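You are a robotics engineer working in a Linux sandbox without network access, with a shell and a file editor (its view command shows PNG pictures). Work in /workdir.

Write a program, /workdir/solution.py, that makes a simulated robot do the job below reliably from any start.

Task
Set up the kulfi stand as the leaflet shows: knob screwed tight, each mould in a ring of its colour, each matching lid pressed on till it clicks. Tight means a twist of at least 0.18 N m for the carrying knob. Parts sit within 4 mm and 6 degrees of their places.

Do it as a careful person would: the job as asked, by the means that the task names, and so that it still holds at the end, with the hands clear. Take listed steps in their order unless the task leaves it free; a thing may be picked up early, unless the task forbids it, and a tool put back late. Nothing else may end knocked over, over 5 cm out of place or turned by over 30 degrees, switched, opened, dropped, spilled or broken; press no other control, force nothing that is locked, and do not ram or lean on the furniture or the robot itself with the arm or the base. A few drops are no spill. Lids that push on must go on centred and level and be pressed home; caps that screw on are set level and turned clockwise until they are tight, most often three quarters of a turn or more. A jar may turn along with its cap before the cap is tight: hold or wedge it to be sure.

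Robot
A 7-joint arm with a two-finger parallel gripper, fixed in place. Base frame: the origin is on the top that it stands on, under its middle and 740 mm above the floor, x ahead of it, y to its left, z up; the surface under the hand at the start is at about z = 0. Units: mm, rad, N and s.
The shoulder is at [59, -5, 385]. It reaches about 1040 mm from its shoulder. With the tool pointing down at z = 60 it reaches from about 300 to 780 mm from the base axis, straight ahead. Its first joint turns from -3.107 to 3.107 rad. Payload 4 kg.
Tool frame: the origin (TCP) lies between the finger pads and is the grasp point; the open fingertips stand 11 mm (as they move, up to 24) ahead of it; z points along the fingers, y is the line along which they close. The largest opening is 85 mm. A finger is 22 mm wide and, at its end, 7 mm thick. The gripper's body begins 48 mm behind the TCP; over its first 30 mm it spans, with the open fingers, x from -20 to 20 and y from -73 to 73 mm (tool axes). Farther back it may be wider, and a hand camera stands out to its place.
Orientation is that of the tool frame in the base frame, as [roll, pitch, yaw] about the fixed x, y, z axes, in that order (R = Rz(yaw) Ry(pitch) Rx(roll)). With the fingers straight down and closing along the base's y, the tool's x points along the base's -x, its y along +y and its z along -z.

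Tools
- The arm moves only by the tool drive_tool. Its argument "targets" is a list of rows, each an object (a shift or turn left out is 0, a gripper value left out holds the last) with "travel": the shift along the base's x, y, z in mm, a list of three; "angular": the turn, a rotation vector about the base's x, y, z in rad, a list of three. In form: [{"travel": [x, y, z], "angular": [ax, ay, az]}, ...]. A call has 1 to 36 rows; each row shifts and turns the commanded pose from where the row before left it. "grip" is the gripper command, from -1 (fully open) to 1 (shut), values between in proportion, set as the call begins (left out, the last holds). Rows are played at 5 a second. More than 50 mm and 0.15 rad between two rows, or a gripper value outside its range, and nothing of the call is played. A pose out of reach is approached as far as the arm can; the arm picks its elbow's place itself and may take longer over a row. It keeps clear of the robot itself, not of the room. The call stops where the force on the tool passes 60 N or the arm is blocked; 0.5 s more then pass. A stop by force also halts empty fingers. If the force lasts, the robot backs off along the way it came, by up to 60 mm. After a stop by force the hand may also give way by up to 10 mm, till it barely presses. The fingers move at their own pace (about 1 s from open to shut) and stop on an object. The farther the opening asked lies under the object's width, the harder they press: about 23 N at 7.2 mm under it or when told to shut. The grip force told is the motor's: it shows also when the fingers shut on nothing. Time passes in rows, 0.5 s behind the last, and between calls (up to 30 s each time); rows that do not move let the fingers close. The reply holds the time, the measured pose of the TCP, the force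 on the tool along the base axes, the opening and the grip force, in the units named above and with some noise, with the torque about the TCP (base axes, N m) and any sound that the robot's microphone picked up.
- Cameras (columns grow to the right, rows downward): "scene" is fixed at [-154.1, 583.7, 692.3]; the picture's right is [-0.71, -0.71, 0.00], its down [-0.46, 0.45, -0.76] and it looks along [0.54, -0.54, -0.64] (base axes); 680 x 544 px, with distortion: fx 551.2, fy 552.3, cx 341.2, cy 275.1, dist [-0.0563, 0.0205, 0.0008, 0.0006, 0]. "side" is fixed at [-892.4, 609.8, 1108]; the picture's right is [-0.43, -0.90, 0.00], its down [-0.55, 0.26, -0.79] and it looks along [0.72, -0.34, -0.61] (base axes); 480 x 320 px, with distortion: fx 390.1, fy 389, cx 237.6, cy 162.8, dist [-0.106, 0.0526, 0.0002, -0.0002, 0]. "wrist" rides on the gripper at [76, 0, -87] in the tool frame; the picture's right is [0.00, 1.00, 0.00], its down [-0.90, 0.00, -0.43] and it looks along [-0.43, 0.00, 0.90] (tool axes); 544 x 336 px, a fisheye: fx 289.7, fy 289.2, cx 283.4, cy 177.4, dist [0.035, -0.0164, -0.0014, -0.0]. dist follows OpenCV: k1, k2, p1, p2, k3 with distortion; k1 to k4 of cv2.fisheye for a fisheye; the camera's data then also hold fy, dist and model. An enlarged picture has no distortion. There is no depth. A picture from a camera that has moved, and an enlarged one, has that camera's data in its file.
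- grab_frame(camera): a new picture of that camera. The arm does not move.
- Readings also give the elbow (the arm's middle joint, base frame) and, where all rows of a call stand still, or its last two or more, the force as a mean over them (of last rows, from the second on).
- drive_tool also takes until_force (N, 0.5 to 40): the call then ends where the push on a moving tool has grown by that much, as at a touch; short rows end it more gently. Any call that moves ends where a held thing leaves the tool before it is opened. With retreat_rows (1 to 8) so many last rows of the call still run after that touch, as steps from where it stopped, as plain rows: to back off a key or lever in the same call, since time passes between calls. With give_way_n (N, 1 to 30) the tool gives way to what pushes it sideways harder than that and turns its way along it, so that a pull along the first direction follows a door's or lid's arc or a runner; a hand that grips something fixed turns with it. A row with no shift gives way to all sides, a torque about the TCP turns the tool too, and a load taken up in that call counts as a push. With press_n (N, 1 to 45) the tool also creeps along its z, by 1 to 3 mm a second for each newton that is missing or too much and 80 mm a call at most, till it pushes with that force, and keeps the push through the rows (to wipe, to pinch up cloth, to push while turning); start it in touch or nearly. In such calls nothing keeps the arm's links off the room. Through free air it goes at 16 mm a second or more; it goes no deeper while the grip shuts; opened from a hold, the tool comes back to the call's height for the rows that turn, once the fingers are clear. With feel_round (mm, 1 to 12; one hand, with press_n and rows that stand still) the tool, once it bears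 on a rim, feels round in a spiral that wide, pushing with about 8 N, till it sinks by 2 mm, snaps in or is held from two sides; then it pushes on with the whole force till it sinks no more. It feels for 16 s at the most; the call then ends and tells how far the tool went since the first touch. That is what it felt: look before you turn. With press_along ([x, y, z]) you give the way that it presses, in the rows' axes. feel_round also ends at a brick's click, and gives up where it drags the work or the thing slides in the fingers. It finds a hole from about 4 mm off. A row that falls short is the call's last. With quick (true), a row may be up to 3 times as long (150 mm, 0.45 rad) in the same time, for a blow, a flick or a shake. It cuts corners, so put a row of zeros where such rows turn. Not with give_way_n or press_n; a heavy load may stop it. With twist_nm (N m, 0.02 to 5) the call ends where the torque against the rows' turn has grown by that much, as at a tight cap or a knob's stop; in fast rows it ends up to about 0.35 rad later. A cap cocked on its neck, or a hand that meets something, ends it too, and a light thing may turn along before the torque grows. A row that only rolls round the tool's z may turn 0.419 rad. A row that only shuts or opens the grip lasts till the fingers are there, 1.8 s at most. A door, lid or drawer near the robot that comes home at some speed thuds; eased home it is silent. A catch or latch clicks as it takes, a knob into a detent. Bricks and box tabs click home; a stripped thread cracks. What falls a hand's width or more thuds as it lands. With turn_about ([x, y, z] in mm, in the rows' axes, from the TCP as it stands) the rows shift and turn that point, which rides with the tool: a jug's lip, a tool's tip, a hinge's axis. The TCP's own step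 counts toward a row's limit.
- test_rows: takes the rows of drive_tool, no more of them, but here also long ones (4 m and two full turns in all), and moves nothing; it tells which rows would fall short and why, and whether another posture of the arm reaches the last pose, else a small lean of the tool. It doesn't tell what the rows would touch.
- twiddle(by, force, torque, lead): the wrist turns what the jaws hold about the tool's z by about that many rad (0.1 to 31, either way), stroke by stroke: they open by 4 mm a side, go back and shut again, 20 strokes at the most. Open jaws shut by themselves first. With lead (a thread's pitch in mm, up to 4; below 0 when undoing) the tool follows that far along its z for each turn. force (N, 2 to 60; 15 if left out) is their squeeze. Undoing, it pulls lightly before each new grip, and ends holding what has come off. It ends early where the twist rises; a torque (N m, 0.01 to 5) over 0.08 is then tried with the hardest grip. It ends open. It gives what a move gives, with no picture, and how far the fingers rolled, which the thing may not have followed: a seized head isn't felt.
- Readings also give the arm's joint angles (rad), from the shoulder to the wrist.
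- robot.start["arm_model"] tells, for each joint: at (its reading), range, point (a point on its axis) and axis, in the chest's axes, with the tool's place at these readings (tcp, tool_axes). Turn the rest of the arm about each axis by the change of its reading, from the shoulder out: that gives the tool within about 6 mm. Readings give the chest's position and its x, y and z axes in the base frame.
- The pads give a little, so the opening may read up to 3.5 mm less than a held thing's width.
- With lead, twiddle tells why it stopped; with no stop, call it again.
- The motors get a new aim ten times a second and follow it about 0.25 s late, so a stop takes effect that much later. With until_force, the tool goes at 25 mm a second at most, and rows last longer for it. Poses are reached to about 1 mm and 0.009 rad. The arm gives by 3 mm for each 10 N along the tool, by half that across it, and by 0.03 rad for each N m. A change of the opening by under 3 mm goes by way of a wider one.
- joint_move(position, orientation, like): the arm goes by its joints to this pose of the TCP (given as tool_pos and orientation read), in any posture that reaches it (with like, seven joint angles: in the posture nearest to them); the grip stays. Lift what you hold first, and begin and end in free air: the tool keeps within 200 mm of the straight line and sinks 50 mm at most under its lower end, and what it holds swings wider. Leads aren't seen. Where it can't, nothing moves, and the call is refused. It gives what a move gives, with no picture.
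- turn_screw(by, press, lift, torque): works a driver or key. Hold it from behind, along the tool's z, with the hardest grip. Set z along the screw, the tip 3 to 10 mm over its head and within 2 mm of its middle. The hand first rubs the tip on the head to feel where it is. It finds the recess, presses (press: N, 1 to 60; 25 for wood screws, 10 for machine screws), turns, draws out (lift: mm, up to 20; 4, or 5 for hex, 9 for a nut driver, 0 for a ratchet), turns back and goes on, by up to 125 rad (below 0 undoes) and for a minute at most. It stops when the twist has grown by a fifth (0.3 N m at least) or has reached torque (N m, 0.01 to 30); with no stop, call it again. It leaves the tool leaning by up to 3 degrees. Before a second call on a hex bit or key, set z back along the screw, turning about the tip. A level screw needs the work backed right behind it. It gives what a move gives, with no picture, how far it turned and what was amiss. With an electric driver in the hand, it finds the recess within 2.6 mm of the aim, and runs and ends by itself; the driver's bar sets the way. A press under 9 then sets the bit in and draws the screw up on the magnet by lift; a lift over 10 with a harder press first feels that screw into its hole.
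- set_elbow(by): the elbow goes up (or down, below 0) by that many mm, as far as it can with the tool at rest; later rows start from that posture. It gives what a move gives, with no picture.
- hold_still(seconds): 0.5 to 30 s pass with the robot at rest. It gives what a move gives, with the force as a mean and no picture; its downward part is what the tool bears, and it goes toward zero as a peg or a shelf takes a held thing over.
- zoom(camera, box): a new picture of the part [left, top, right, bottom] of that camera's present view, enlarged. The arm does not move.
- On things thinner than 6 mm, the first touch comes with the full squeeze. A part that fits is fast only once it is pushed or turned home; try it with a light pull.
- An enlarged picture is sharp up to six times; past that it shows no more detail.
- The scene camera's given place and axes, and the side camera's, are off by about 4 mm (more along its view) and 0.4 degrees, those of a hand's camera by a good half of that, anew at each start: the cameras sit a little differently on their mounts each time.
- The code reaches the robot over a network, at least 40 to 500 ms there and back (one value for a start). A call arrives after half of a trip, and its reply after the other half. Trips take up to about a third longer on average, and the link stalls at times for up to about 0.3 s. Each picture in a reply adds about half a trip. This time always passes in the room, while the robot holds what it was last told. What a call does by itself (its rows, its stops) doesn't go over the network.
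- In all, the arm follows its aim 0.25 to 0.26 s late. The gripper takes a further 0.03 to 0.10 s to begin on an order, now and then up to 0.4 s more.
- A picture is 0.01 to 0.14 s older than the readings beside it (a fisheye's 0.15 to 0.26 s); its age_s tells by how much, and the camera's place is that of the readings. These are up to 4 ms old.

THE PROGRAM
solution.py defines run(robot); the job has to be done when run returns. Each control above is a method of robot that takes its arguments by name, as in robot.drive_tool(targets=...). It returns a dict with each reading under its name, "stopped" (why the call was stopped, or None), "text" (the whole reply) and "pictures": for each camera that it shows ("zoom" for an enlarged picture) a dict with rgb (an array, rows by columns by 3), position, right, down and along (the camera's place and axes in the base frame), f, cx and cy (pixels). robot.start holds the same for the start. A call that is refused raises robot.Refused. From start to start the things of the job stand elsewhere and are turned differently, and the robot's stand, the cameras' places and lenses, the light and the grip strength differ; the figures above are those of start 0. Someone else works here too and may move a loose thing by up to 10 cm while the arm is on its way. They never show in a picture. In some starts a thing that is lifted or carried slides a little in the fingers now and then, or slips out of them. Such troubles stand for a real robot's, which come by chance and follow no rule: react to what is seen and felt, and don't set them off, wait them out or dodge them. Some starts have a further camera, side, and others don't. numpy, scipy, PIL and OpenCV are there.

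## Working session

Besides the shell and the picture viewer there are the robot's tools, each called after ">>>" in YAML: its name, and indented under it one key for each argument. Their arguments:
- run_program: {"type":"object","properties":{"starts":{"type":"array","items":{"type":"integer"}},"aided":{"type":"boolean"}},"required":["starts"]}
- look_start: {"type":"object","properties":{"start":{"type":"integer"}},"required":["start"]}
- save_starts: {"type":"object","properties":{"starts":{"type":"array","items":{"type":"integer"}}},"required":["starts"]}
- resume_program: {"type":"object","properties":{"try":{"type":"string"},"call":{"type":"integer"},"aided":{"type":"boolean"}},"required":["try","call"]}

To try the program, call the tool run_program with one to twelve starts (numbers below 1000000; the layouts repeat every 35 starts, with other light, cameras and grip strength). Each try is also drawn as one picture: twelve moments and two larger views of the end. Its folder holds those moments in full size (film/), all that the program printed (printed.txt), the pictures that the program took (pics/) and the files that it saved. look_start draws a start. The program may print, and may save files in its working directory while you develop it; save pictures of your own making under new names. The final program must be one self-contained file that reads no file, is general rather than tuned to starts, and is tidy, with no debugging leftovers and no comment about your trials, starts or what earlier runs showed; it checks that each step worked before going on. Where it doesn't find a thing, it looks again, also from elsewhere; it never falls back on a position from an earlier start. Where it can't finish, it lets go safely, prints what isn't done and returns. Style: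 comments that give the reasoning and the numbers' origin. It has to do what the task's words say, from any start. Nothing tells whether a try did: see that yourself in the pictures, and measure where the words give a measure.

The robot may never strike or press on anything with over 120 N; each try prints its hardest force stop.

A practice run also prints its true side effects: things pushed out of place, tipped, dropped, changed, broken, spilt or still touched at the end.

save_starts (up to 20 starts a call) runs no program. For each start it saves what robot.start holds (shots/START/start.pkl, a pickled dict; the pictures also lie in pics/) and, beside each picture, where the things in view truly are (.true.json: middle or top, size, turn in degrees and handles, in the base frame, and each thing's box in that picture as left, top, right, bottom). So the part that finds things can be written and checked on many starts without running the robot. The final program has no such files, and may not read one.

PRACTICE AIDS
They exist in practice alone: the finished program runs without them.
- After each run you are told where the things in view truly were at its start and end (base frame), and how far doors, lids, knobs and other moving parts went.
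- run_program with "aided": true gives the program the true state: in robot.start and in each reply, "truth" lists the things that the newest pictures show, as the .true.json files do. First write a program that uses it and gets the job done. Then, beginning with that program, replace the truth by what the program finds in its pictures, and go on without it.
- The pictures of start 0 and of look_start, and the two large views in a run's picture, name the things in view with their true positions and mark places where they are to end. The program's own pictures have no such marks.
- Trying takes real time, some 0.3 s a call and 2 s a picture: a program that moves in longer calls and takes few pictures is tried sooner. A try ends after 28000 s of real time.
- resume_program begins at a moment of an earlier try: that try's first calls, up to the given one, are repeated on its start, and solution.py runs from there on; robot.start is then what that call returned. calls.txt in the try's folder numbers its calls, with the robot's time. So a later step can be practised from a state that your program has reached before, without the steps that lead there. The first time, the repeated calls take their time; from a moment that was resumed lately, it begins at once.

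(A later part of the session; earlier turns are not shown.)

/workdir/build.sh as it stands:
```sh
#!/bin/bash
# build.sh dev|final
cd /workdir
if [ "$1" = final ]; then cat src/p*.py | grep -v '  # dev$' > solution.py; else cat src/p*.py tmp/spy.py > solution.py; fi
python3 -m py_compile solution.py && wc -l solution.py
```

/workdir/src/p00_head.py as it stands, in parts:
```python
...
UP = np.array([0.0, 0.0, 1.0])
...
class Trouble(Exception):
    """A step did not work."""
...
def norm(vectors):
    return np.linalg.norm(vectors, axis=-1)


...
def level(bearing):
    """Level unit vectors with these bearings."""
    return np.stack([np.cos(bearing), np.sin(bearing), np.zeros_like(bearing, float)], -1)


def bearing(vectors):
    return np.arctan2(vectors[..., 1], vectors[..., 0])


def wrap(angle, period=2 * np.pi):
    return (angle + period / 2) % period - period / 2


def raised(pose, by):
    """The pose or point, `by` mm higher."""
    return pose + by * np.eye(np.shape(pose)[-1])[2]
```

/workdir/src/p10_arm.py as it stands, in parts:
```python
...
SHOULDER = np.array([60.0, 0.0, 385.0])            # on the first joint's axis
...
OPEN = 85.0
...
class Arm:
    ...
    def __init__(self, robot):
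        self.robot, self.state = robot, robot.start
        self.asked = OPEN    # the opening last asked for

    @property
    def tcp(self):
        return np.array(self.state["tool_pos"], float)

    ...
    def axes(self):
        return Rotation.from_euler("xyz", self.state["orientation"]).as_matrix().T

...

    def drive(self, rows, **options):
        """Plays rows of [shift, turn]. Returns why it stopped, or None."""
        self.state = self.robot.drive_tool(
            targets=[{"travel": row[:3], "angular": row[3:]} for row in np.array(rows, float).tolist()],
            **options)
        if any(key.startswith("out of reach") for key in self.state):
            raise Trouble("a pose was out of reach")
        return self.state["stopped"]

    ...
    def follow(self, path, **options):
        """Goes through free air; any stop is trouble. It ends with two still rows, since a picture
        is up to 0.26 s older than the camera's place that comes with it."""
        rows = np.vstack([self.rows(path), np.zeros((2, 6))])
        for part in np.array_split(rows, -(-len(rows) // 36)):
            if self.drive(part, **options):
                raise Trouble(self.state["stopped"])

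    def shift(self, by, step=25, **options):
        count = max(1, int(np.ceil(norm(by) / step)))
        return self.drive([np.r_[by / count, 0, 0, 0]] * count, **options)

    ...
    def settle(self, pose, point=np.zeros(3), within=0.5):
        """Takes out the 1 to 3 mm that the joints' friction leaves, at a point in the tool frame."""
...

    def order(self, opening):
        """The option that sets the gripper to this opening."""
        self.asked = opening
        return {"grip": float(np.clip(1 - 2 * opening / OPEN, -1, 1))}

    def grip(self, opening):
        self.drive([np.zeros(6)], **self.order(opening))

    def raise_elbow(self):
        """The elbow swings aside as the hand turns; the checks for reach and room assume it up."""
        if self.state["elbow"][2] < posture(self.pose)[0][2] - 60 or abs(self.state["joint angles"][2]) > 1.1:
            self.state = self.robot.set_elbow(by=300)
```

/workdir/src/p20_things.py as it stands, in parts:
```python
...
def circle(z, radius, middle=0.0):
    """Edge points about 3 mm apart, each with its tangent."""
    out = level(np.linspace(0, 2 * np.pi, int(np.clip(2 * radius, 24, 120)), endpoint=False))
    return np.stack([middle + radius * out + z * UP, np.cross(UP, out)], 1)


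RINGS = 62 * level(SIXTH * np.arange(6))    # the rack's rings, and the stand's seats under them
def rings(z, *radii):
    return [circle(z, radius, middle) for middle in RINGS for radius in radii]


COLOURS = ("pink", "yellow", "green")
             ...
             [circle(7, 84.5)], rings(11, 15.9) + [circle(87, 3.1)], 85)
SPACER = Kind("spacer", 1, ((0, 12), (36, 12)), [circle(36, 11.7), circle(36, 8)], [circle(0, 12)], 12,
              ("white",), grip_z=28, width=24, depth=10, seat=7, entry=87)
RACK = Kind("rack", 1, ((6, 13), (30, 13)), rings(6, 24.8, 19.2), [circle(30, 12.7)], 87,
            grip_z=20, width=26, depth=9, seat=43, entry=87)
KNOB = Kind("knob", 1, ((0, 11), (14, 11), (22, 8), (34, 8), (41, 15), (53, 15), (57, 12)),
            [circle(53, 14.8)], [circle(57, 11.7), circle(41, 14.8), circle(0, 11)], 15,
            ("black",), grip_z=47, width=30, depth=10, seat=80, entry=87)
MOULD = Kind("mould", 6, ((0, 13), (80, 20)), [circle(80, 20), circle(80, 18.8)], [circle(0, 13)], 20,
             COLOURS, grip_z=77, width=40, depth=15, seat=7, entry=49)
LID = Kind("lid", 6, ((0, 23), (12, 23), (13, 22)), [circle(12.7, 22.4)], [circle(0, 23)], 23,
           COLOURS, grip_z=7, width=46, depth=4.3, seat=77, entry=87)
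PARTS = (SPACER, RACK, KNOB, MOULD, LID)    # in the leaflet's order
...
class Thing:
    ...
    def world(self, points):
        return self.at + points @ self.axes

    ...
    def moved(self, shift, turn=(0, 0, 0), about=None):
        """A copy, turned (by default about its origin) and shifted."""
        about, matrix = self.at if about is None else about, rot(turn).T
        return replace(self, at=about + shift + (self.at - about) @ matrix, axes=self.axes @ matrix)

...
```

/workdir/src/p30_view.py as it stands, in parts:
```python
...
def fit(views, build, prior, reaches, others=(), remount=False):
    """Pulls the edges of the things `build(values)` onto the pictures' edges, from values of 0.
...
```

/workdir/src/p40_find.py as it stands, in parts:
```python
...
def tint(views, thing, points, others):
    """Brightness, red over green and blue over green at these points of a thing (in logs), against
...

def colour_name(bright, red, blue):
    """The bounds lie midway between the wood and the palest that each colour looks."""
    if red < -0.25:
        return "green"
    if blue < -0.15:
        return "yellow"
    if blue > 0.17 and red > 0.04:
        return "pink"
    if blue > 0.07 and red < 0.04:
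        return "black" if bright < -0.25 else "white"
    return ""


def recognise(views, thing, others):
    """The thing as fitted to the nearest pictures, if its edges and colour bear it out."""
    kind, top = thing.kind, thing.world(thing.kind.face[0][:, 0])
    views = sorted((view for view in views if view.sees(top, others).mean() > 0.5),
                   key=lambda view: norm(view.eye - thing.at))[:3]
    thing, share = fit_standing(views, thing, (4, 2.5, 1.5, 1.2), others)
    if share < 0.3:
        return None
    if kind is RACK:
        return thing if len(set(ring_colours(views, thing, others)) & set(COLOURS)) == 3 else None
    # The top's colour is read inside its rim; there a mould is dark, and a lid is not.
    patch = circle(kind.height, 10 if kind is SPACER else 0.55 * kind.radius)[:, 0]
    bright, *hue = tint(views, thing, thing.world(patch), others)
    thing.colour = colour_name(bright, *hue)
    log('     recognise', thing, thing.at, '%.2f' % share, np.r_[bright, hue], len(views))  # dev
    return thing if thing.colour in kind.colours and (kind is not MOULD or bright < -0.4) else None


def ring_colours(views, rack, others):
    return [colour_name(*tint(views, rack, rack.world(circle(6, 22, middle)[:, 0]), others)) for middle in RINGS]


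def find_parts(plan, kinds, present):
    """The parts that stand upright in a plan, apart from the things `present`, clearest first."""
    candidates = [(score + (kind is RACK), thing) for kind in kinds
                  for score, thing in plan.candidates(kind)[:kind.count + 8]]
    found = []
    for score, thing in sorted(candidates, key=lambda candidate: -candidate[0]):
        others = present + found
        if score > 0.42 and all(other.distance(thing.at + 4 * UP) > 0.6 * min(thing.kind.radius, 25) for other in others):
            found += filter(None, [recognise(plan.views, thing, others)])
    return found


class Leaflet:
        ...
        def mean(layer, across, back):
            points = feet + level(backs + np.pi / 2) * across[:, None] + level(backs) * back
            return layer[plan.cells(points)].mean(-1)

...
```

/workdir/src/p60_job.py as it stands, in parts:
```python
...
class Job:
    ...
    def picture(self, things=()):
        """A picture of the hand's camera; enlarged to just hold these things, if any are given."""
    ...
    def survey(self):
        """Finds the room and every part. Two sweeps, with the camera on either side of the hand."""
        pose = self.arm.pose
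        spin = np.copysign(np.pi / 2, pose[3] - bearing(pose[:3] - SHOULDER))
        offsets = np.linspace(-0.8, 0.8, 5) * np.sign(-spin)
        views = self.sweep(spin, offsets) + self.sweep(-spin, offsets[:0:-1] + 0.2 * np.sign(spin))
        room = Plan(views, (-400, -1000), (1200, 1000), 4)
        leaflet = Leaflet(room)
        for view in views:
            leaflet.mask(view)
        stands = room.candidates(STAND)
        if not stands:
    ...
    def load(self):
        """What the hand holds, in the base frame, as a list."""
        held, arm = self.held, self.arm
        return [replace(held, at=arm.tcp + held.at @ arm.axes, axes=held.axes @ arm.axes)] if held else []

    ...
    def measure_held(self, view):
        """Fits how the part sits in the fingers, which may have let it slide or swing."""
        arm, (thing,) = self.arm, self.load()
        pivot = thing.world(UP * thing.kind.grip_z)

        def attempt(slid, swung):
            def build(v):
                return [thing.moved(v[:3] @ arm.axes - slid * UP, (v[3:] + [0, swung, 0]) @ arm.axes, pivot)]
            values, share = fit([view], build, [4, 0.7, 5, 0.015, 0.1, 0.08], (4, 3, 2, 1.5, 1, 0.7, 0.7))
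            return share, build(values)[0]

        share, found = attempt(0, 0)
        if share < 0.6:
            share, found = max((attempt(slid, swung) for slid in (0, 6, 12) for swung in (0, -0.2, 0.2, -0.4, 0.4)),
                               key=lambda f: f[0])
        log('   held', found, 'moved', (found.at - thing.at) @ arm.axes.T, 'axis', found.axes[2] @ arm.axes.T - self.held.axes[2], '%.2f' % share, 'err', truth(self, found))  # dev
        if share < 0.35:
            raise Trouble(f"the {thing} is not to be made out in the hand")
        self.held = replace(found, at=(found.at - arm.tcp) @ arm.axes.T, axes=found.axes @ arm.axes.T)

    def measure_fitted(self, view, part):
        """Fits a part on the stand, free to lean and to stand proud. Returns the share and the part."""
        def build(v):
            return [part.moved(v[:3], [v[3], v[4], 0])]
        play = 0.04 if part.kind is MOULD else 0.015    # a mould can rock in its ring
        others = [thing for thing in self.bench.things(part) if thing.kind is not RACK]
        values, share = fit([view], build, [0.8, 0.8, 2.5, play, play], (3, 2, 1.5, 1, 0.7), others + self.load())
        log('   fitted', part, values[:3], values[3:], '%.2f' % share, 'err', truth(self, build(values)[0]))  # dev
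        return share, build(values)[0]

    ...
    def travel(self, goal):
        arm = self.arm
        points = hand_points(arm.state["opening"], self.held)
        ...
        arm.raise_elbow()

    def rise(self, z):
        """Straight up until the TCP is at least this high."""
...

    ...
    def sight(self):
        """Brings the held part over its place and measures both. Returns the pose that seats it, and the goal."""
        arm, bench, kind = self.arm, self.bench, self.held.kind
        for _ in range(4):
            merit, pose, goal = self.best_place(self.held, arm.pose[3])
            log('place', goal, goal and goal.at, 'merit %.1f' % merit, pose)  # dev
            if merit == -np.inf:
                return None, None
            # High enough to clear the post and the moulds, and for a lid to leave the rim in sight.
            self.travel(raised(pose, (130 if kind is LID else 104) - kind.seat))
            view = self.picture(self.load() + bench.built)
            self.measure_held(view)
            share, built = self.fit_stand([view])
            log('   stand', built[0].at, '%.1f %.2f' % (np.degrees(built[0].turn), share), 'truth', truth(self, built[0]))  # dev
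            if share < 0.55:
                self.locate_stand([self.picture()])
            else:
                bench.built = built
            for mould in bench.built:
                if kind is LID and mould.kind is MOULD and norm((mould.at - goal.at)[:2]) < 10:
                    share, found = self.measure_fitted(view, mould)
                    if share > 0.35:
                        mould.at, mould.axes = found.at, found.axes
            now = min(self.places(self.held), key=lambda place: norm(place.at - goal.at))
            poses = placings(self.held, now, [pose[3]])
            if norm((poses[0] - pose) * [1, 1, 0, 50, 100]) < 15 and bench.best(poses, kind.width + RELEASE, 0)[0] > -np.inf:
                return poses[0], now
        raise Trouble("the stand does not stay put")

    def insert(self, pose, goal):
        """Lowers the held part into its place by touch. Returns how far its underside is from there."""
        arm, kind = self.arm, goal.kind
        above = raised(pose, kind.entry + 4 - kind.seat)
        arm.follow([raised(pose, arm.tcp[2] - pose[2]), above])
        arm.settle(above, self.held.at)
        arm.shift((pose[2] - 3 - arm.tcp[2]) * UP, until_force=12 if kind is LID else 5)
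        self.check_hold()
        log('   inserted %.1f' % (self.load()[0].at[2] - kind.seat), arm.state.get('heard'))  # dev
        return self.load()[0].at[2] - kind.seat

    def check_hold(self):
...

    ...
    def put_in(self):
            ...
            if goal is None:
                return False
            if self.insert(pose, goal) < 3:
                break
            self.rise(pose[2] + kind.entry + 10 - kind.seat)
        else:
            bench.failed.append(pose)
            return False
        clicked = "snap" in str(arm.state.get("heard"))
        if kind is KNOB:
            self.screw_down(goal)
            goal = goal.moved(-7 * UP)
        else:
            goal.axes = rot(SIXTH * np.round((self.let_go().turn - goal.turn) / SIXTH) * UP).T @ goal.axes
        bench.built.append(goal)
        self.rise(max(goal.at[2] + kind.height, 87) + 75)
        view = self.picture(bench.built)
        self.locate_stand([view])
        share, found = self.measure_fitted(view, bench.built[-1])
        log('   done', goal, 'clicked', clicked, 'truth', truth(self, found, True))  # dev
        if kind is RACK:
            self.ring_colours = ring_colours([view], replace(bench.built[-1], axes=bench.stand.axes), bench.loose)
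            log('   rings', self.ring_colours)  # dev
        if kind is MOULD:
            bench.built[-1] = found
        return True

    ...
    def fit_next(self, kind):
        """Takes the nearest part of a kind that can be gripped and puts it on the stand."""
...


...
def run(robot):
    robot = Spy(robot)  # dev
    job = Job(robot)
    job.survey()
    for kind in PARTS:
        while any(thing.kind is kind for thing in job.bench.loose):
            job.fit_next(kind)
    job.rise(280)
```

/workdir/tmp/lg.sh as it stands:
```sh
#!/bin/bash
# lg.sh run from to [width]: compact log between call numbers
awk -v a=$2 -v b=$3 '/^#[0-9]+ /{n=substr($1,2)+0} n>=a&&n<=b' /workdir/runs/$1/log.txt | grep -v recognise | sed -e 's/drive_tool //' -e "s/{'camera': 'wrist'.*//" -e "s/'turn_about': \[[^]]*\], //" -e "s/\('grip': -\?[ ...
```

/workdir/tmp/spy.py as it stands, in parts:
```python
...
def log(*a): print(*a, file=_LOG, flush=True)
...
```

```bash
cd /workdir
python3 - <<'E'
import pickle,numpy as np
np.set_printoptions(precision=1,suppress=True,linewidth=200)
print([(s,np.round(pickle.load(open(f'shots/{s}/start.pkl','rb'))['joint angles'][:3],1).tolist()) for s in range(35) if pickle.load(open(f'shots/{s}/start.pkl','rb'))['joint angles'][1]<0.3 or abs(pickle.load(open(f'shots/{s}/start.pkl','rb'))['joint angles'][2])>1.1])
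P=np.array([pickle.load(open(f'shots/{s}/start.pkl','rb'))['tool_pos'] for s in range(35)]); print(P.min(0),P.max(0))
E
python3 - <<'E'
p='/workdir/src/p20_things.py'; s=open(p).read()
s=s.replace("[circle(80, 20), circle(80, 18.8)], [circle(0, 13)], 20,","[circle(80, 18.6), circle(80, 19.85)], [circle(0, 13)], 20,")
s=s.replace("[circle(12.7, 22.4)], [circle(0, 23)]","[circle(12.7, 22.25)], [circle(0, 22.9)]")
s=s.replace("[circle(36, 11.7), circle(36, 8)], [circle(0, 12)]","[circle(36, 11.75), circle(36, 8.2)], [circle(0, 11.5)]")
s=s.replace("[circle(53, 14.8)], [circle(57, 11.7), circle(41, 14.8), circle(0, 11)]","[circle(53, 14.85)], [circle(57, 11.55), circle(41, 15), circle(0, 10.8)]")
s=s.replace("rings(6, 24.8, 19.2), [circle(30, 12.7)]","rings(6, 24.8, 19.2), [circle(30, 12.7)]")
open(p,'w').write(s)

p='/workdir/src/p40_find.py'; s=open(p).read()
a=s.index("def colour_name"); b=s.index("def recognise")
s=s[:a]+'''def colour_name(bright, red, blue):
    """By the hue. Against wood, pink lies at about 40 degrees, yellow at -80, green at -140, and
    black and white, which are only less brown, at 120."""
    hue, strength = np.degrees(np.arctan2(blue, red)), np.hypot(red, blue)
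    if 80 < hue < 165:
        return "" if strength < 0.08 else "black" if bright < -0.25 else "white"
    return "" if strength < 0.2 else "pink" if -20 < hue <= 80 else "yellow" if -110 < hue <= -20 else "green"


'''+s[b:]
s=s.replace('''        return thing if len(set(ring_colours(views, thing, others)) & set(COLOURS)) == 3 else None
''','''        return thing if {colour_name(*t) for t in ring_tints(views, thing, others)} >= set(COLOURS) else None
''')
a=s.index("def ring_colours"); b=s.index("def find_parts")
s=s[:a]+'''def ring_tints(views, rack, others):
    return np.array([tint(views, rack, rack.world(circle(6, 22, middle)[:, 0]), others) for middle in RINGS])


def ring_colours(views, rack, others):
    """Opposite rings are alike. Of the three pairs, pink has the most red and blue, green the least red."""
    _, red, blue = ring_tints(views, rack, others).reshape(2, 3, 3).mean(0).T
    pink, green = np.argmax(red + blue), np.argmin(red)
    if pink == green or np.ptp(red) < 0.2:
        raise Trouble("the rings' colours are not to be made out")
    return ["pink" if k % 3 == pink else "green" if k % 3 == green else "yellow" for k in range(6)]


'''+s[b:]
open(p,'w').write(s)

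p='/workdir/src/p10_arm.py'; s=open(p).read()
s=s.replace('''        self.asked = OPEN    # the opening last asked for
''','''        self.asked = OPEN    # the opening last asked for
        self.sounds = ""
''')
s=s.replace('''            **options)
        if any(key''','''            **options)
        self.sounds += str(self.state.get("heard", ""))
        if any(key''')
a=s.index("    def order(self"); b=s.index("    def raise_elbow")
s=s[:a]+'''    def grip(self, opening):
        self.asked = opening
        self.drive([np.zeros(6)], grip=float(np.clip(1 - 2 * opening / OPEN, -1, 1)))

'''+s[b:]
s=s.rstrip('\n')+'''

    def unwind(self):
        """Takes the plain posture, elbow up and no joint twisted, if the arm is in another. The hand
        may swing by 200 mm meanwhile, so it first draws in and rises clear of everything."""
        if self.state["joint angles"][1] > 0.1 and abs(self.state["joint angles"][2]) < 1.1:
            return
        pose = self.pose
        ahead = bearing(pose[:3] - SHOULDER)
        goal = np.r_[SHOULDER + 400 * level(ahead) - 20 * UP, ahead + np.clip(pose[3] - ahead, -2, 2), 0]
        self.follow([raised(pose, max(300 - pose[2], 0)), goal])
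        self.state = self.robot.joint_move(position=self.state["tool_pos"], orientation=self.state["orientation"],
                                           like=[ahead, 0.3, 0, 1.7, 0, 1.1, wrap(goal[3] - ahead)])

'''
open(p,'w').write(s)

p='/workdir/src/p60_job.py'; s=open(p).read()
s=s.replace('''        pose = self.arm.pose
        spin = np.copysign''','''        self.arm.unwind()
        pose = self.arm.pose
        spin = np.copysign''')
a=s.index("        def attempt(slid, swung):"); b=s.index("        log('   held'")
s=s[:a]+'''        def attempt(slid, swung):
            # One picture shows distance poorly, so the height is held to the value tried.
            def build(v):
                return [thing.moved(v[:3] - slid * thing.axes[2], (v[3:] + [0, swung, 0]) @ arm.axes, pivot)]
            values, share = fit([view], build, [2, 2, 0.15 + 0.7 * (slid != 0), 0.015, 0.08, 0.08], (3, 1.5, 1, 0.7))
            return share - 0.1 * (slid != 0) - 0.1 * abs(swung), build(values)[0]

        share, found = attempt(0, 0)
        if share < 0.7:
            share, found = max((attempt(slid, swung) for slid in (0, 3, 6, 9, 13, -4) for swung in (0, -0.15, 0.15, -0.35, 0.35)),
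                               key=lambda f: f[0])
'''+s[b:]
s=s.replace('''            # High enough to clear the post and the moulds, and for a lid to leave the rim in sight.
            self.travel(raised(pose, (130 if kind is LID else 104) - kind.seat))
''','''            # Clear of the post and the moulds; a lid is held aside, over the knob, to show the rim.
            aside = np.r_[-25 * level(pose[3]), 0, 0]
            self.travel(raised(pose + aside, 146 - kind.seat) if kind is LID else raised(pose, 104 - kind.seat))
''')
a=s.index("        above = raised(pose, kind.entry + 4"); b=s.index("        self.check_hold()\n        log('   inserted")
s=s[:a]+'''        above = raised(pose, kind.entry + 3 - kind.seat)
        arm.follow([raised(pose, arm.tcp[2] - pose[2]), above])
        arm.settle(above, self.held.at)
        arm.sounds = ""
        arm.shift((pose[2] - 2 - arm.tcp[2]) * UP, until_force=4)
        self.check_hold()
        if arm.tcp[2] - pose[2] > 3:    # it bears on a rim; the lids have under 1 mm of play
            log('   feel at %.1f' % (arm.tcp[2] - pose[2]))  # dev
            arm.drive(np.zeros((3, 6)), press_n=10, feel_round=4, press_along=[0, 0, -1])
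        if kind is LID and "snap" not in arm.sounds and arm.tcp[2] - pose[2] < 5:
            arm.shift(-8 * UP, until_force=15)
'''+s[b:]
s=s.replace("arm.state.get('heard'))  # dev","arm.sounds)  # dev")
s=s.replace('''clicked = "snap" in str(arm.state.get("heard"))''','''clicked = "snap" in arm.sounds''')
s=s.replace("[0.8, 0.8, 2.5, play, play]","[0.8, 0.8, rise, play, play]").replace("def measure_fitted(self, view, part):","def measure_fitted(self, view, part, rise=2.5):")
s=s.replace("self.measure_fitted(view, mould)","self.measure_fitted(view, mould, 0.1)")
s=s.replace("            bench.built[-1] = found\n","            bench.built[-1] = self.measure_fitted(view, bench.built[-1], 0.1)[1]\n")
a=s.index("    for kind in PARTS:\n        while any(thing.kind is kind for thing in job.bench.loose)")
s=s[:a]+'''    for kind in PARTS:
        for _ in range(kind.count + 3):
            if any(thing.kind is kind for thing in job.bench.loose):
                try:
                    job.fit_next(kind)
                except Trouble as trouble:
                    print('TROUBLE', robot.n, kind.name, trouble, job.arm.tcp); log('TROUBLE', trouble)
                    if job.held and job.arm.state["opening"] < 10:
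                        job.held = None
                        job.arm.grip(60); job.rise(220); job.picture(); robot.hold_still(seconds=1)
                        print([(t['name'], t['centre'], t['tilt']) for t in robot.truth if t['tilt'] > 5 or norm(t['centre'][:2] - job.arm.tcp[:2]) < 60])
                        if kind.count == 1:
                            return
                    else:
                        raise
    job.rise(280)
'''
open(p,'w').write(s)
E
./build.sh dev
```

```text
[(2, [-0.8, 0.6, -1.4]), (6, [-0.9, 0.3, 0.1]), (10, [-0.6, 0.8, -1.1]), (16, [2.1, -0.7, 1.5]), (21, [-0.7, 0.7, -1.3])]
[   3.  -529.9  265.8] [571.3 368.5 372.3]
1338 solution.py
```

```bash
cd /workdir && sed -i 's/v\[:3\] - slid \* thing.axes\[2\]/v[:3] - slid * UP/' src/p60_job.py && ./build.sh dev
```

```text
1338 solution.py
```

>>> run_program:
  starts: [16,0,10,13,22,32,3,8]
  aided: true

```text
start 16: the program ran to its end; ended at 732 s after 386 calls; force stops 0; side effects: none; picture: runs/020_start16/film.png
truly, at the start (base frame, mm): kulfi stand middle [475.0, -37.0, 44.0], turned -44.0 degrees; spacer tube middle [467.0, 122.0, 18.0], turned -49.0 degrees; ring rack middle [276.0, 106.0, 15.0], turned -16.0 degrees; kulfi mould middle [628.0, -9.0, 40.0], turned 136.0 degrees; kulfi mould middle [362.0, -214.0, 40.0], turned -38.0 degrees; kulfi mould middle [778.0, 26.0, 40.0], turned 41.0 degrees; kulfi mould middle [838.0, -87.0, 40.0], turned -82.0 degrees; kulfi mould middle [729.0, -33.0, 40.0], turned -87.0 degrees; kulfi mould middle [657.0, -89.0, 40.0], turned 89.0 degrees; carrying knob middle [577.0, 37.0, 29.0], turned -46.0 degrees; mould lid middle [482.0, -235.0, 7.0], turned -152.0 degrees; mould lid middle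 [412.0, -323.0, 7.0], turned -82.0 degrees; mould lid middle [583.0, -262.0, 7.0], turned -14.0 degrees; mould lid middle [682.0, -294.0, 7.0], turned 61.0 degrees; mould lid middle [558.0, -168.0, 7.0], turned -31.0 degrees; mould lid middle [736.0, -157.0, 7.0], turned -142.0 degrees
truly, at the end (base frame, mm): kulfi stand middle [418.0, -16.0, 44.0], turned -48.0 degrees; spacer tube middle [418.0, -15.0, 25.0], turned -51.0 degrees; ring rack middle [418.0, -16.0, 58.0], turned -49.0 degrees; kulfi mould middle [377.0, 32.0, 47.0], turned -168.0 degrees; kulfi mould middle [478.0, -3.0, 47.0], turned -85.0 degrees; kulfi mould middle [438.0, 44.0, 47.0], turned 135.0 degrees; kulfi mould middle [460.0, -62.0, 47.0], turned 14.0 degrees; kulfi mould middle [358.0, -28.0, 47.0], turned 11.0 degrees; kulfi mould middle [397.0, -75.0, 47.0], turned 85.0 degrees; carrying knob middle [417.0, -16.0, 101.0], turned -72.0 degrees; mould lid middle [460.0, -62.0, 84.0], turned 138.0 degrees; mould lid middle [358.0, -28.0, 84.0], turned 180.0 degrees; mould lid middle [397.0, -75.0, 84.0], turned 113.0 degrees; mould lid middle [377.0, 32.0, 84.0], turned 2.0 degrees; mould lid middle [478.0, -3.0, 84.0], turned -117.0 degrees; mould lid middle [438.0, 44.0, 84.0], turned 126.0 degrees

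start 0: the program ran to its end; ended at 576 s after 359 calls; force stops 0; side effects: none; picture: runs/020_start0/film.png
truly, at the start (base frame, mm): kulfi stand middle [361.0, 56.0, 44.0], turned -45.0 degrees; spacer tube middle [523.0, 41.0, 18.0], turned 34.0 degrees; ring rack middle [166.0, 212.0, 15.0], turned -24.0 degrees; kulfi mould middle [363.0, -128.0, 40.0], turned 169.0 degrees; kulfi mould middle [611.0, 68.0, 40.0], turned -64.0 degrees; kulfi mould middle [677.0, 148.0, 40.0], turned -36.0 degrees; kulfi mould middle [742.0, 112.0, 40.0], turned -164.0 degrees; kulfi mould middle [723.0, -75.0, 40.0], turned 180.0 degrees; kulfi mould middle [589.0, -16.0, 40.0], turned -132.0 degrees; carrying knob middle [315.0, 351.0, 29.0], turned 73.0 degrees; mould lid middle [450.0, -54.0, 7.0], turned -62.0 degrees; mould lid middle [517.0, -104.0, 7.0], turned 72.0 degrees; mould lid middle [564.0, -180.0, 7.0], turned 92.0 degrees; mould lid middle [373.0, -276.0, 7.0], turned -172.0 degrees; mould lid middle [202.0, -25.0, 7.0], turned 175.0 degrees; mould lid middle [455.0, 192.0, 7.0], turned -15.0 degrees
truly, at the end (base frame, mm): kulfi stand middle [360.0, 55.0, 44.0], turned -52.0 degrees; spacer tube middle [360.0, 55.0, 25.0], turned 25.0 degrees; ring rack middle [360.0, 55.0, 58.0], turned -113.0 degrees; kulfi mould middle [384.0, 113.0, 47.0], turned 166.0 degrees; kulfi mould middle [322.0, 105.0, 47.0], turned -75.0 degrees; kulfi mould middle [299.0, 48.0, 47.0], turned -144.0 degrees; kulfi mould middle [336.0, -1.0, 47.0], turned -127.0 degrees; kulfi mould middle [397.0, 7.0, 47.0], turned 3.0 degrees; kulfi mould middle [420.0, 64.0, 47.0], turned -82.0 degrees; carrying knob middle [360.0, 55.0, 101.0],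 turned 52.0 degrees; mould lid middle [336.0, -1.0, 84.0], turned -62.0 degrees; mould lid middle [322.0, 105.0, 84.0], turned 73.0 degrees; mould lid middle [299.0, 48.0, 84.0], turned 71.0 degrees; mould lid middle [384.0, 113.0, 84.0], turned -149.0 degrees; mould lid middle [397.0, 7.0, 84.0], turned 159.0 degrees; mould lid middle [420.0, 64.0, 84.0], turned 22.0 degrees

start 10: the program crashed; ended at 103 s after 57 calls; force stops 0; side effects: kf rack is still touched; picture: runs/020_start10/film.png
truly, at the start (base frame, mm): kulfi stand middle [217.0, 184.0, 44.0], turned -1.0 degrees; spacer tube middle [374.0, 323.0, 18.0], turned -38.0 degrees; ring rack middle [-9.0, 262.0, 15.0], turned 0.0 degrees; kulfi mould middle [541.0, 164.0, 40.0], turned -156.0 degrees; kulfi mould middle [366.0, 196.0, 40.0], turned -155.0 degrees; kulfi mould middle [470.0, 441.0, 40.0], turned 179.0 degrees; kulfi mould middle [406.0, 396.0, 40.0], turned 57.0 degrees; kulfi mould middle [537.0, 496.0, 40.0], turned 101.0 degrees; kulfi mould middle [467.0, 221.0, 40.0], turned -60.0 degrees; carrying knob middle [22.0, 383.0, 29.0], turned 174.0 degrees; mould lid middle [489.0, 322.0, 7.0], turned 87.0 degrees; mould lid middle [241.0, 356.0, 7.0], turned 98.0 degrees; mould lid middle [378.0, 117.0, 7.0], turned 22.0 degrees; mould lid middle [490.0, -50.0, 7.0], turned 115.0 degrees; mould lid middle [302.0, 51.0, 7.0], turned -174.0 degrees; mould lid middle [465.0, 73.0, 7.0], turned -4.0 degrees
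truly, at the end (base frame, mm): kulfi stand middle [216.0, 185.0, 44.0], turned -1.0 degrees; spacer tube middle [216.0, 184.0, 25.0], turned 25.0 degrees; ring rack middle [12.0, 308.0, 32.0], turned 0.0 degrees; kulfi mould middle [541.0, 164.0, 40.0], turned -156.0 degrees; kulfi mould middle [366.0, 196.0, 40.0], turned -155.0 degrees; kulfi mould middle [470.0, 441.0, 40.0], turned 179.0 degrees; kulfi mould middle [406.0, 396.0, 40.0], turned 57.0 degrees; kulfi mould middle [537.0, 496.0, 40.0], turned 101.0 degrees; kulfi mould middle [467.0, 221.0, 40.0], turned -60.0 degrees; carrying knob middle [21.0, 388.0, 29.0], turned -180.0 degrees; mould lid middle [489.0, 322.0, 7.0], turned 87.0 degrees; mould lid middle [241.0, 356.0, 7.0], turned 98.0 degrees; mould lid middle [378.0, 117.0, 7.0], turned 22.0 degrees; mould lid middle [490.0, -50.0, 7.0], turned 115.0 degrees; mould lid middle [302.0, 51.0, 7.0], turned -174.0 degrees; mould lid middle [465.0, 73.0, 7.0], turned -4.0 degrees
TROUBLE 57 rack there is no clear way [ 12.9 311.6  53.1]
Traceback (most recent call last):
  File "solution.py", line 1292, in run
    job.fit_next(kind)
    ~~~~~~~~~~~~^^^^^^
  File "solution.py", line 1273, in fit_next
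    if not self.put_in():
           ~~~~~~~~~~~^^
  File "solution.py", line 1172, in put_in
    pose, goal = self.sight()
                 ~~~~~~~~~~^^
  File "solution.py", line 1121, in sight
    self.travel(raised(pose + aside, 146 - kind.seat) if kind is LID else raised(pose, 104 - kind.seat))
    ~~~~~~~~~~~^^^^^^^^^^^^^^^^^^^^^^^^^^^^^^^^^^^^^^^^^^^^^^^^^^^^^^^^^^^^^^^^^^^^^^^^^^^^^^^^^^^^^^^^^
  File "solution.py", line 1013, in travel
    arm.follow(self.bench.route(arm.pose, goal, points))
               ~~~~~~~~~~~~~~~~^^^^^^^^^^^^^^^^^^^^^^^^
  File "solution.py", line 811, in route
    raise Trouble("there is no clear way")
<run_path>.Trouble: there is no clear way

start 13: the program crashed; ended at 578 s after 343 calls; force stops 1, the hardest at 70 N; side effects: kf lid0 is still touched; picture: runs/020_start13/film.png
truly, at the start (base frame, mm): kulfi stand middle [345.0, -69.0, 44.0], turned -35.0 degrees; spacer tube middle [154.0, -141.0, 18.0], turned 170.0 degrees; ring rack middle [248.0, 175.0, 15.0], turned 16.0 degrees; kulfi mould middle [810.0, -43.0, 40.0], turned 114.0 degrees; kulfi mould middle [374.0, -453.0, 40.0], turned 165.0 degrees; kulfi mould middle [450.0, 94.0, 40.0], turned 140.0 degrees; kulfi mould middle [204.0, -252.0, 40.0], turned -36.0 degrees; kulfi mould middle [571.0, -58.0, 40.0], turned -112.0 degrees; kulfi mould middle [617.0, -112.0, 40.0], turned -28.0 degrees; carrying knob middle [537.0, -163.0, 29.0], turned -158.0 degrees; mould lid middle [717.0, -51.0, 7.0], turned -40.0 degrees; mould lid middle [539.0, -256.0, 7.0], turned -78.0 degrees; mould lid middle [644.0, -212.0, 7.0], turned 169.0 degrees; mould lid middle [469.0, -377.0, 7.0], turned -59.0 degrees; mould lid middle [418.0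, -204.0, 7.0], turned -36.0 degrees; mould lid middle [316.0, -290.0, 7.0], turned -112.0 degrees
truly, at the end (base frame, mm): kulfi stand middle [345.0, -69.0, 44.0], turned -35.0 degrees; spacer tube middle [345.0, -69.0, 25.0], turned 167.0 degrees; ring rack middle [345.0, -69.0, 58.0], turned 25.0 degrees; kulfi mould middle [402.0, -42.0, 47.0], turned 8.0 degrees; kulfi mould middle [339.0, -130.0, 47.0], turned -132.0 degrees; kulfi mould middle [395.0, -104.0, 47.0], turned 139.0 degrees; kulfi mould middle [288.0, -95.0, 47.0], turned 53.0 degrees; kulfi mould middle [351.0, -7.0, 47.0], turned -142.0 degrees; kulfi mould middle [293.0, -33.0, 47.0], turned -100.0 degrees; carrying knob middle [345.0, -69.0, 101.0], turned -178.0 degrees; mould lid middle [415.0, -4.0, 131.0], turned -27.0 degrees; mould lid middle [339.0, -130.0, 84.0], turned 16.0 degrees; mould lid middle [293.0, -33.0, 84.0], turned 177.0 degrees; mould lid middle [288.0, -95.0, 84.0], turned -152.0 degrees; mould lid middle [351.0, -7.0, 84.0], turned -68.0 degrees; mould lid middle [395.0, -104.0, 84.0], turned -81.0 degrees
TROUBLE 343 lid stopped in row 6: the force on the tool passed its limit at 70 N (the readings are from after the stop); the commanded pose is now the measured one [412.    1.8 156.5]
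Traceback (most recent call last):
  File "solution.py", line 1292, in run
    job.fit_next(kind)
    ~~~~~~~~~~~~^^^^^^
  File "solution.py", line 1273, in fit_next
    if not self.put_in():
           ~~~~~~~~~~~^^
  File "solution.py", line 1175, in put_in
    if self.insert(pose, goal) < 3:
       ~~~~~~~~~~~^^^^^^^^^^^^
  File "solution.py", line 1145, in insert
    arm.follow([raised(pose, arm.tcp[2] - pose[2]), above])
    ~~~~~~~~~~^^^^^^^^^^^^^^^^^^^^^^^^^^^^^^^^^^^^^^^^^^^^^
  File "solution.py", line 153, in follow
    raise Trouble(self.state["stopped"])
<run_path>.Trouble: stopped in row 6: the force on the tool passed its limit at 70 N (the readings are from after the stop); the commanded pose is now the measured one

start 22: the program crashed; ended at 668 s after 328 calls; force stops 0; side effects: none; picture: runs/020_start22/film.png
truly, at the start (base frame, mm): kulfi stand middle [502.0, -85.0, 44.0], turned -45.0 degrees; spacer tube middle [846.0, -151.0, 18.0], turned 24.0 degrees; ring rack middle [368.0, 121.0, 15.0], turned 74.0 degrees; kulfi mould middle [644.0, -174.0, 40.0], turned 115.0 degrees; kulfi mould middle [709.0, -116.0, 40.0], turned -37.0 degrees; kulfi mould middle [586.0, 64.0, 40.0], turned 36.0 degrees; kulfi mould middle [790.0, -95.0, 40.0], turned -166.0 degrees; kulfi mould middle [918.0, -126.0, 40.0], turned -83.0 degrees; kulfi mould middle [668.0, 1.0, 40.0], turned -145.0 degrees; carrying knob middle [667.0, -272.0, 29.0], turned 17.0 degrees; mould lid middle [825.0, -221.0, 7.0], turned -126.0 degrees; mould lid middle [392.0, -220.0, 7.0], turned 15.0 degrees; mould lid middle [494.0, -395.0, 7.0], turned -48.0 degrees; mould lid middle [585.0, -249.0, 7.0], turned -134.0 degrees; mould lid middle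 [551.0, -314.0, 7.0], turned -17.0 degrees; mould lid middle [686.0, -350.0, 7.0], turned 131.0 degrees
truly, at the end (base frame, mm): kulfi stand middle [500.0, -87.0, 44.0], turned -46.0 degrees; spacer tube middle [499.0, -87.0, 25.0], turned 20.0 degrees; ring rack middle [500.0, -87.0, 58.0], turned 74.0 degrees; kulfi mould middle [517.0, -26.0, 47.0], turned 85.0 degrees; kulfi mould middle [543.0, -130.0, 47.0], turned -80.0 degrees; kulfi mould middle [560.0, -73.0, 47.0], turned 76.0 degrees; kulfi mould middle [483.0, -146.0, 47.0], turned 101.0 degrees; kulfi mould middle [456.0, -41.0, 47.0], turned -109.0 degrees; kulfi mould middle [440.0, -101.0, 47.0], turned -145.0 degrees; carrying knob middle [500.0, -87.0, 101.0], turned -2.0 degrees; mould lid middle [483.0, -146.0, 84.0], turned 59.0 degrees; mould lid middle [392.0, -220.0, 7.0], turned 15.0 degrees; mould lid middle [440.0, -101.0, 84.0], turned -133.0 degrees; mould lid middle [517.0, -26.0, 84.0], turned -134.0 degrees; mould lid middle [456.0, -41.0, 84.0], turned 10.0 degrees; mould lid middle [560.0, -73.0, 84.0], turned 107.0 degrees
TROUBLE 328 lid yellow lid [164.3 563.9 124.7]
Traceback (most recent call last):
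  File "solution.py", line 1292, in run
    job.fit_next(kind)
    ~~~~~~~~~~~~^^^^^^
  File "solution.py", line 1272, in fit_next
    self.pick(next((part for part in parts if self.best_grip(part)[0] > 8), parts[0]))
    ~~~~~~~~~^^^^^^^^^^^^^^^^^^^^^^^^^^^^^^^^^^^^^^^^^^^^^^^^^^^^^^^^^^^^^^^^^^^^^^^^^
  File "solution.py", line 1072, in pick
    raise Lost(part)
<run_path>.Lost: yellow lid

start 32: the program ran to its end; ended at 566 s after 372 calls; force stops 0; side effects: none; picture: runs/020_start32/film.png
truly, at the start (base frame, mm): kulfi stand middle [311.0, -92.0, 44.0], turned -35.0 degrees; spacer tube middle [710.0, -89.0, 18.0], turned 14.0 degrees; ring rack middle [228.0, 229.0, 15.0], turned 53.0 degrees; kulfi mould middle [777.0, 55.0, 40.0], turned 134.0 degrees; kulfi mould middle [635.0, -129.0, 40.0], turned -90.0 degrees; kulfi mould middle [392.0, 57.0, 40.0], turned -22.0 degrees; kulfi mould middle [476.0, 52.0, 40.0], turned -48.0 degrees; kulfi mould middle [761.0, -163.0, 40.0], turned -30.0 degrees; kulfi mould middle [515.0, -12.0, 40.0], turned 12.0 degrees; carrying knob middle [433.0, 112.0, 29.0], turned -33.0 degrees; mould lid middle [516.0, -161.0, 7.0], turned -3.0 degrees; mould lid middle [398.0, -420.0, 7.0], turned 112.0 degrees; mould lid middle [601.0, 4.0, 7.0], turned -140.0 degrees; mould lid middle [417.0, -233.0, 7.0], turned -105.0 degrees; mould lid middle [537.0, -336.0, 7.0], turned -158.0 degrees; mould lid middle [614.0, -256.0, 7.0], turned -66.0 degrees
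truly, at the end (base frame, mm): kulfi stand middle [309.0, -95.0, 44.0], turned -38.0 degrees; spacer tube middle [309.0, -95.0, 25.0], turned 14.0 degrees; ring rack middle [309.0, -95.0, 58.0], turned 22.0 degrees; kulfi mould middle [251.0, -118.0, 47.0], turned 144.0 degrees; kulfi mould middle [301.0, -156.0, 47.0], turned -88.0 degrees; kulfi mould middle [357.0, -132.0, 47.0], turned -10.0 degrees; kulfi mould middle [366.0, -73.0, 47.0], turned 21.0 degrees; kulfi mould middle [317.0, -34.0, 47.0], turned -77.0 degrees; kulfi mould middle [260.0, -56.0, 47.0], turned 55.0 degrees; carrying knob middle [309.0, -95.0, 101.0], turned -51.0 degrees; mould lid middle [251.0, -118.0, 84.0], turned -72.0 degrees; mould lid middle [362.0, -335.0, 7.0], turned 120.0 degrees; mould lid middle [357.0, -132.0, 84.0], turned -44.0 degrees; mould lid middle [366.0, -73.0, 84.0], turned -137.0 degrees; mould lid middle [317.0, -34.0, 84.0], turned -176.0 degrees; mould lid middle [260.0, -56.0, 84.0], turned -81.0 degrees
TROUBLE 346 lid stopped in row 8: the held thing left the tool; the commanded pose is now the measured one [ 312.3 -222.5  150.9]
[]

start 3: the program crashed; ended at 82 s after 49 calls; force stops 0; side effects: none; picture: runs/020_start3/film.png
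truly, at the start (base frame, mm): kulfi stand middle [332.0, -115.0, 44.0], turned 139.0 degrees; spacer tube middle [709.0, 76.0, 18.0], turned 162.0 degrees; ring rack middle [347.0, 187.0, 15.0], turned -18.0 degrees; kulfi mould middle [337.0, -305.0, 40.0], turned 13.0 degrees; kulfi mould middle [518.0, -38.0, 40.0], turned 159.0 degrees; kulfi mould middle [607.0, -22.0, 40.0], turned -63.0 degrees; kulfi mould middle [565.0, -176.0, 40.0], turned 150.0 degrees; kulfi mould middle [703.0, -58.0, 40.0], turned -108.0 degrees; kulfi mould middle [654.0, -191.0, 40.0], turned -134.0 degrees; carrying knob middle [475.0, 54.0, 29.0], turned -128.0 degrees; mould lid middle [557.0, 90.0, 7.0], turned -158.0 degrees; mould lid middle [434.0, -239.0, 7.0], turned -166.0 degrees; mould lid middle [605.0, -242.0, 7.0], turned 46.0 degrees; mould lid middle [408.0, 24.0, 7.0], turned -40.0 degrees; mould lid middle [735.0, -160.0, 7.0], turned -31.0 degrees; mould lid middle [507.0, -278.0, 7.0], turned -130.0 degrees
truly, at the end (base frame, mm): kulfi stand middle [332.0, -115.0, 44.0], turned 139.0 degrees; spacer tube middle [332.0, -115.0, 25.0], turned 163.0 degrees; ring rack middle [307.0, 236.0, 15.0], turned -19.0 degrees; kulfi mould middle [337.0, -305.0, 40.0], turned 13.0 degrees; kulfi mould middle [518.0, -38.0, 40.0], turned 159.0 degrees; kulfi mould middle [607.0, -22.0, 40.0], turned -63.0 degrees; kulfi mould middle [565.0, -176.0, 40.0], turned 150.0 degrees; kulfi mould middle [703.0, -58.0, 40.0], turned -108.0 degrees; kulfi mould middle [654.0, -191.0, 40.0], turned -134.0 degrees; carrying knob middle [475.0, 54.0, 29.0], turned -128.0 degrees; mould lid middle [557.0, 90.0, 7.0], turned -158.0 degrees; mould lid middle [434.0, -239.0, 7.0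], turned -166.0 degrees; mould lid middle [605.0, -242.0, 7.0], turned 46.0 degrees; mould lid middle [408.0, 24.0, 7.0], turned -40.0 degrees; mould lid middle [735.0, -160.0, 7.0], turned -31.0 degrees; mould lid middle [507.0, -278.0, 7.0], turned -130.0 degrees
TROUBLE 49 rack the rack is not between the fingers [347.3 186.6  34.5]
Traceback (most recent call last):
  File "solution.py", line 1292, in run
    job.fit_next(kind)
    ~~~~~~~~~~~~^^^^^^
  File "solution.py", line 1272, in fit_next
    self.pick(next((part for part in parts if self.best_grip(part)[0] > 8), parts[0]))
    ~~~~~~~~~^^^^^^^^^^^^^^^^^^^^^^^^^^^^^^^^^^^^^^^^^^^^^^^^^^^^^^^^^^^^^^^^^^^^^^^^^
  File "solution.py", line 1089, in pick
    raise Trouble(f"the {part} is not between the fingers")
<run_path>.Trouble: the rack is not between the fingers

start 8: the program crashed; ended at 127 s after 80 calls; force stops 0; side effects: none; picture: runs/020_start8/film.png
truly, at the start (base frame, mm): kulfi stand middle [396.0, -50.0, 44.0], turned -45.0 degrees; spacer tube middle [373.0, 207.0, 18.0], turned -120.0 degrees; ring rack middle [234.0, 119.0, 15.0], turned -37.0 degrees; kulfi mould middle [554.0, -95.0, 40.0], turned -76.0 degrees; kulfi mould middle [331.0, -191.0, 40.0], turned 24.0 degrees; kulfi mould middle [673.0, -42.0, 40.0], turned 117.0 degrees; kulfi mould middle [806.0, -95.0, 40.0], turned 103.0 degrees; kulfi mould middle [493.0, -252.0, 40.0], turned 89.0 degrees; kulfi mould middle [536.0, -21.0, 40.0], turned 47.0 degrees; carrying knob middle [423.0, 125.0, 29.0], turned 103.0 degrees; mould lid middle [360.0, -261.0, 7.0], turned -30.0 degrees; mould lid middle [418.0, -373.0, 7.0], turned -26.0 degrees; mould lid middle [682.0, -161.0, 7.0], turned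 -114.0 degrees; mould lid middle [588.0, -334.0, 7.0], turned 106.0 degrees; mould lid middle [469.0, -176.0, 7.0], turned -59.0 degrees; mould lid middle [606.0, -4.0, 7.0], turned -119.0 degrees
truly, at the end (base frame, mm): kulfi stand middle [396.0, -50.0, 44.0], turned -45.0 degrees; spacer tube middle [396.0, -49.0, 25.0], turned -117.0 degrees; ring rack middle [396.0, -50.0, 58.0], turned -45.0 degrees; kulfi mould middle [554.0, -95.0, 40.0], turned -76.0 degrees; kulfi mould middle [331.0, -191.0, 40.0], turned 24.0 degrees; kulfi mould middle [673.0, -42.0, 40.0], turned 117.0 degrees; kulfi mould middle [806.0, -95.0, 40.0], turned 103.0 degrees; kulfi mould middle [493.0, -252.0, 40.0], turned 89.0 degrees; kulfi mould middle [536.0, -21.0, 40.0], turned 47.0 degrees; carrying knob middle [396.0, -49.0, 109.0], turned 103.0 degrees; mould lid middle [360.0, -261.0, 7.0], turned -30.0 degrees; mould lid middle [418.0, -373.0, 7.0], turned -26.0 degrees; mould lid middle [682.0, -161.0, 7.0], turned -114.0 degrees; mould lid middle [588.0, -334.0, 7.0], turned 106.0 degrees; mould lid middle [469.0, -176.0, 7.0], turned -59.0 degrees; mould lid middle [606.0, -4.0, 7.0], turned -119.0 degrees
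TROUBLE 80 knob a pose was out of reach [395.1 -48.4 140.8]
Traceback (most recent call last):
  File "solution.py", line 1292, in run
    job.fit_next(kind)
    ~~~~~~~~~~~~^^^^^^
  File "solution.py", line 1273, in fit_next
    if not self.put_in():
           ~~~~~~~~~~~^^
  File "solution.py", line 1183, in put_in
    self.screw_down(goal)
    ~~~~~~~~~~~~~~~^^^^^^
  File "solution.py", line 1223, in screw_down
    arm.roll(pose[3] - arm.pose[3])
    ~~~~~~~~^^^^^^^^^^^^^^^^^^^^^^^
  File "solution.py", line 162, in roll
    if self.drive([np.r_[0, 0, 0, -self.axes[2] * by / count]] * count):
       ~~~~~~~~~~^^^^^^^^^^^^^^^^^^^^^^^^^^^^^^^^^^^^^^^^^^^^^^^^^^^^^^
  File "solution.py", line 129, in drive
    raise Trouble("a pose was out of reach")
<run_path>.Trouble: a pose was out of reach
```

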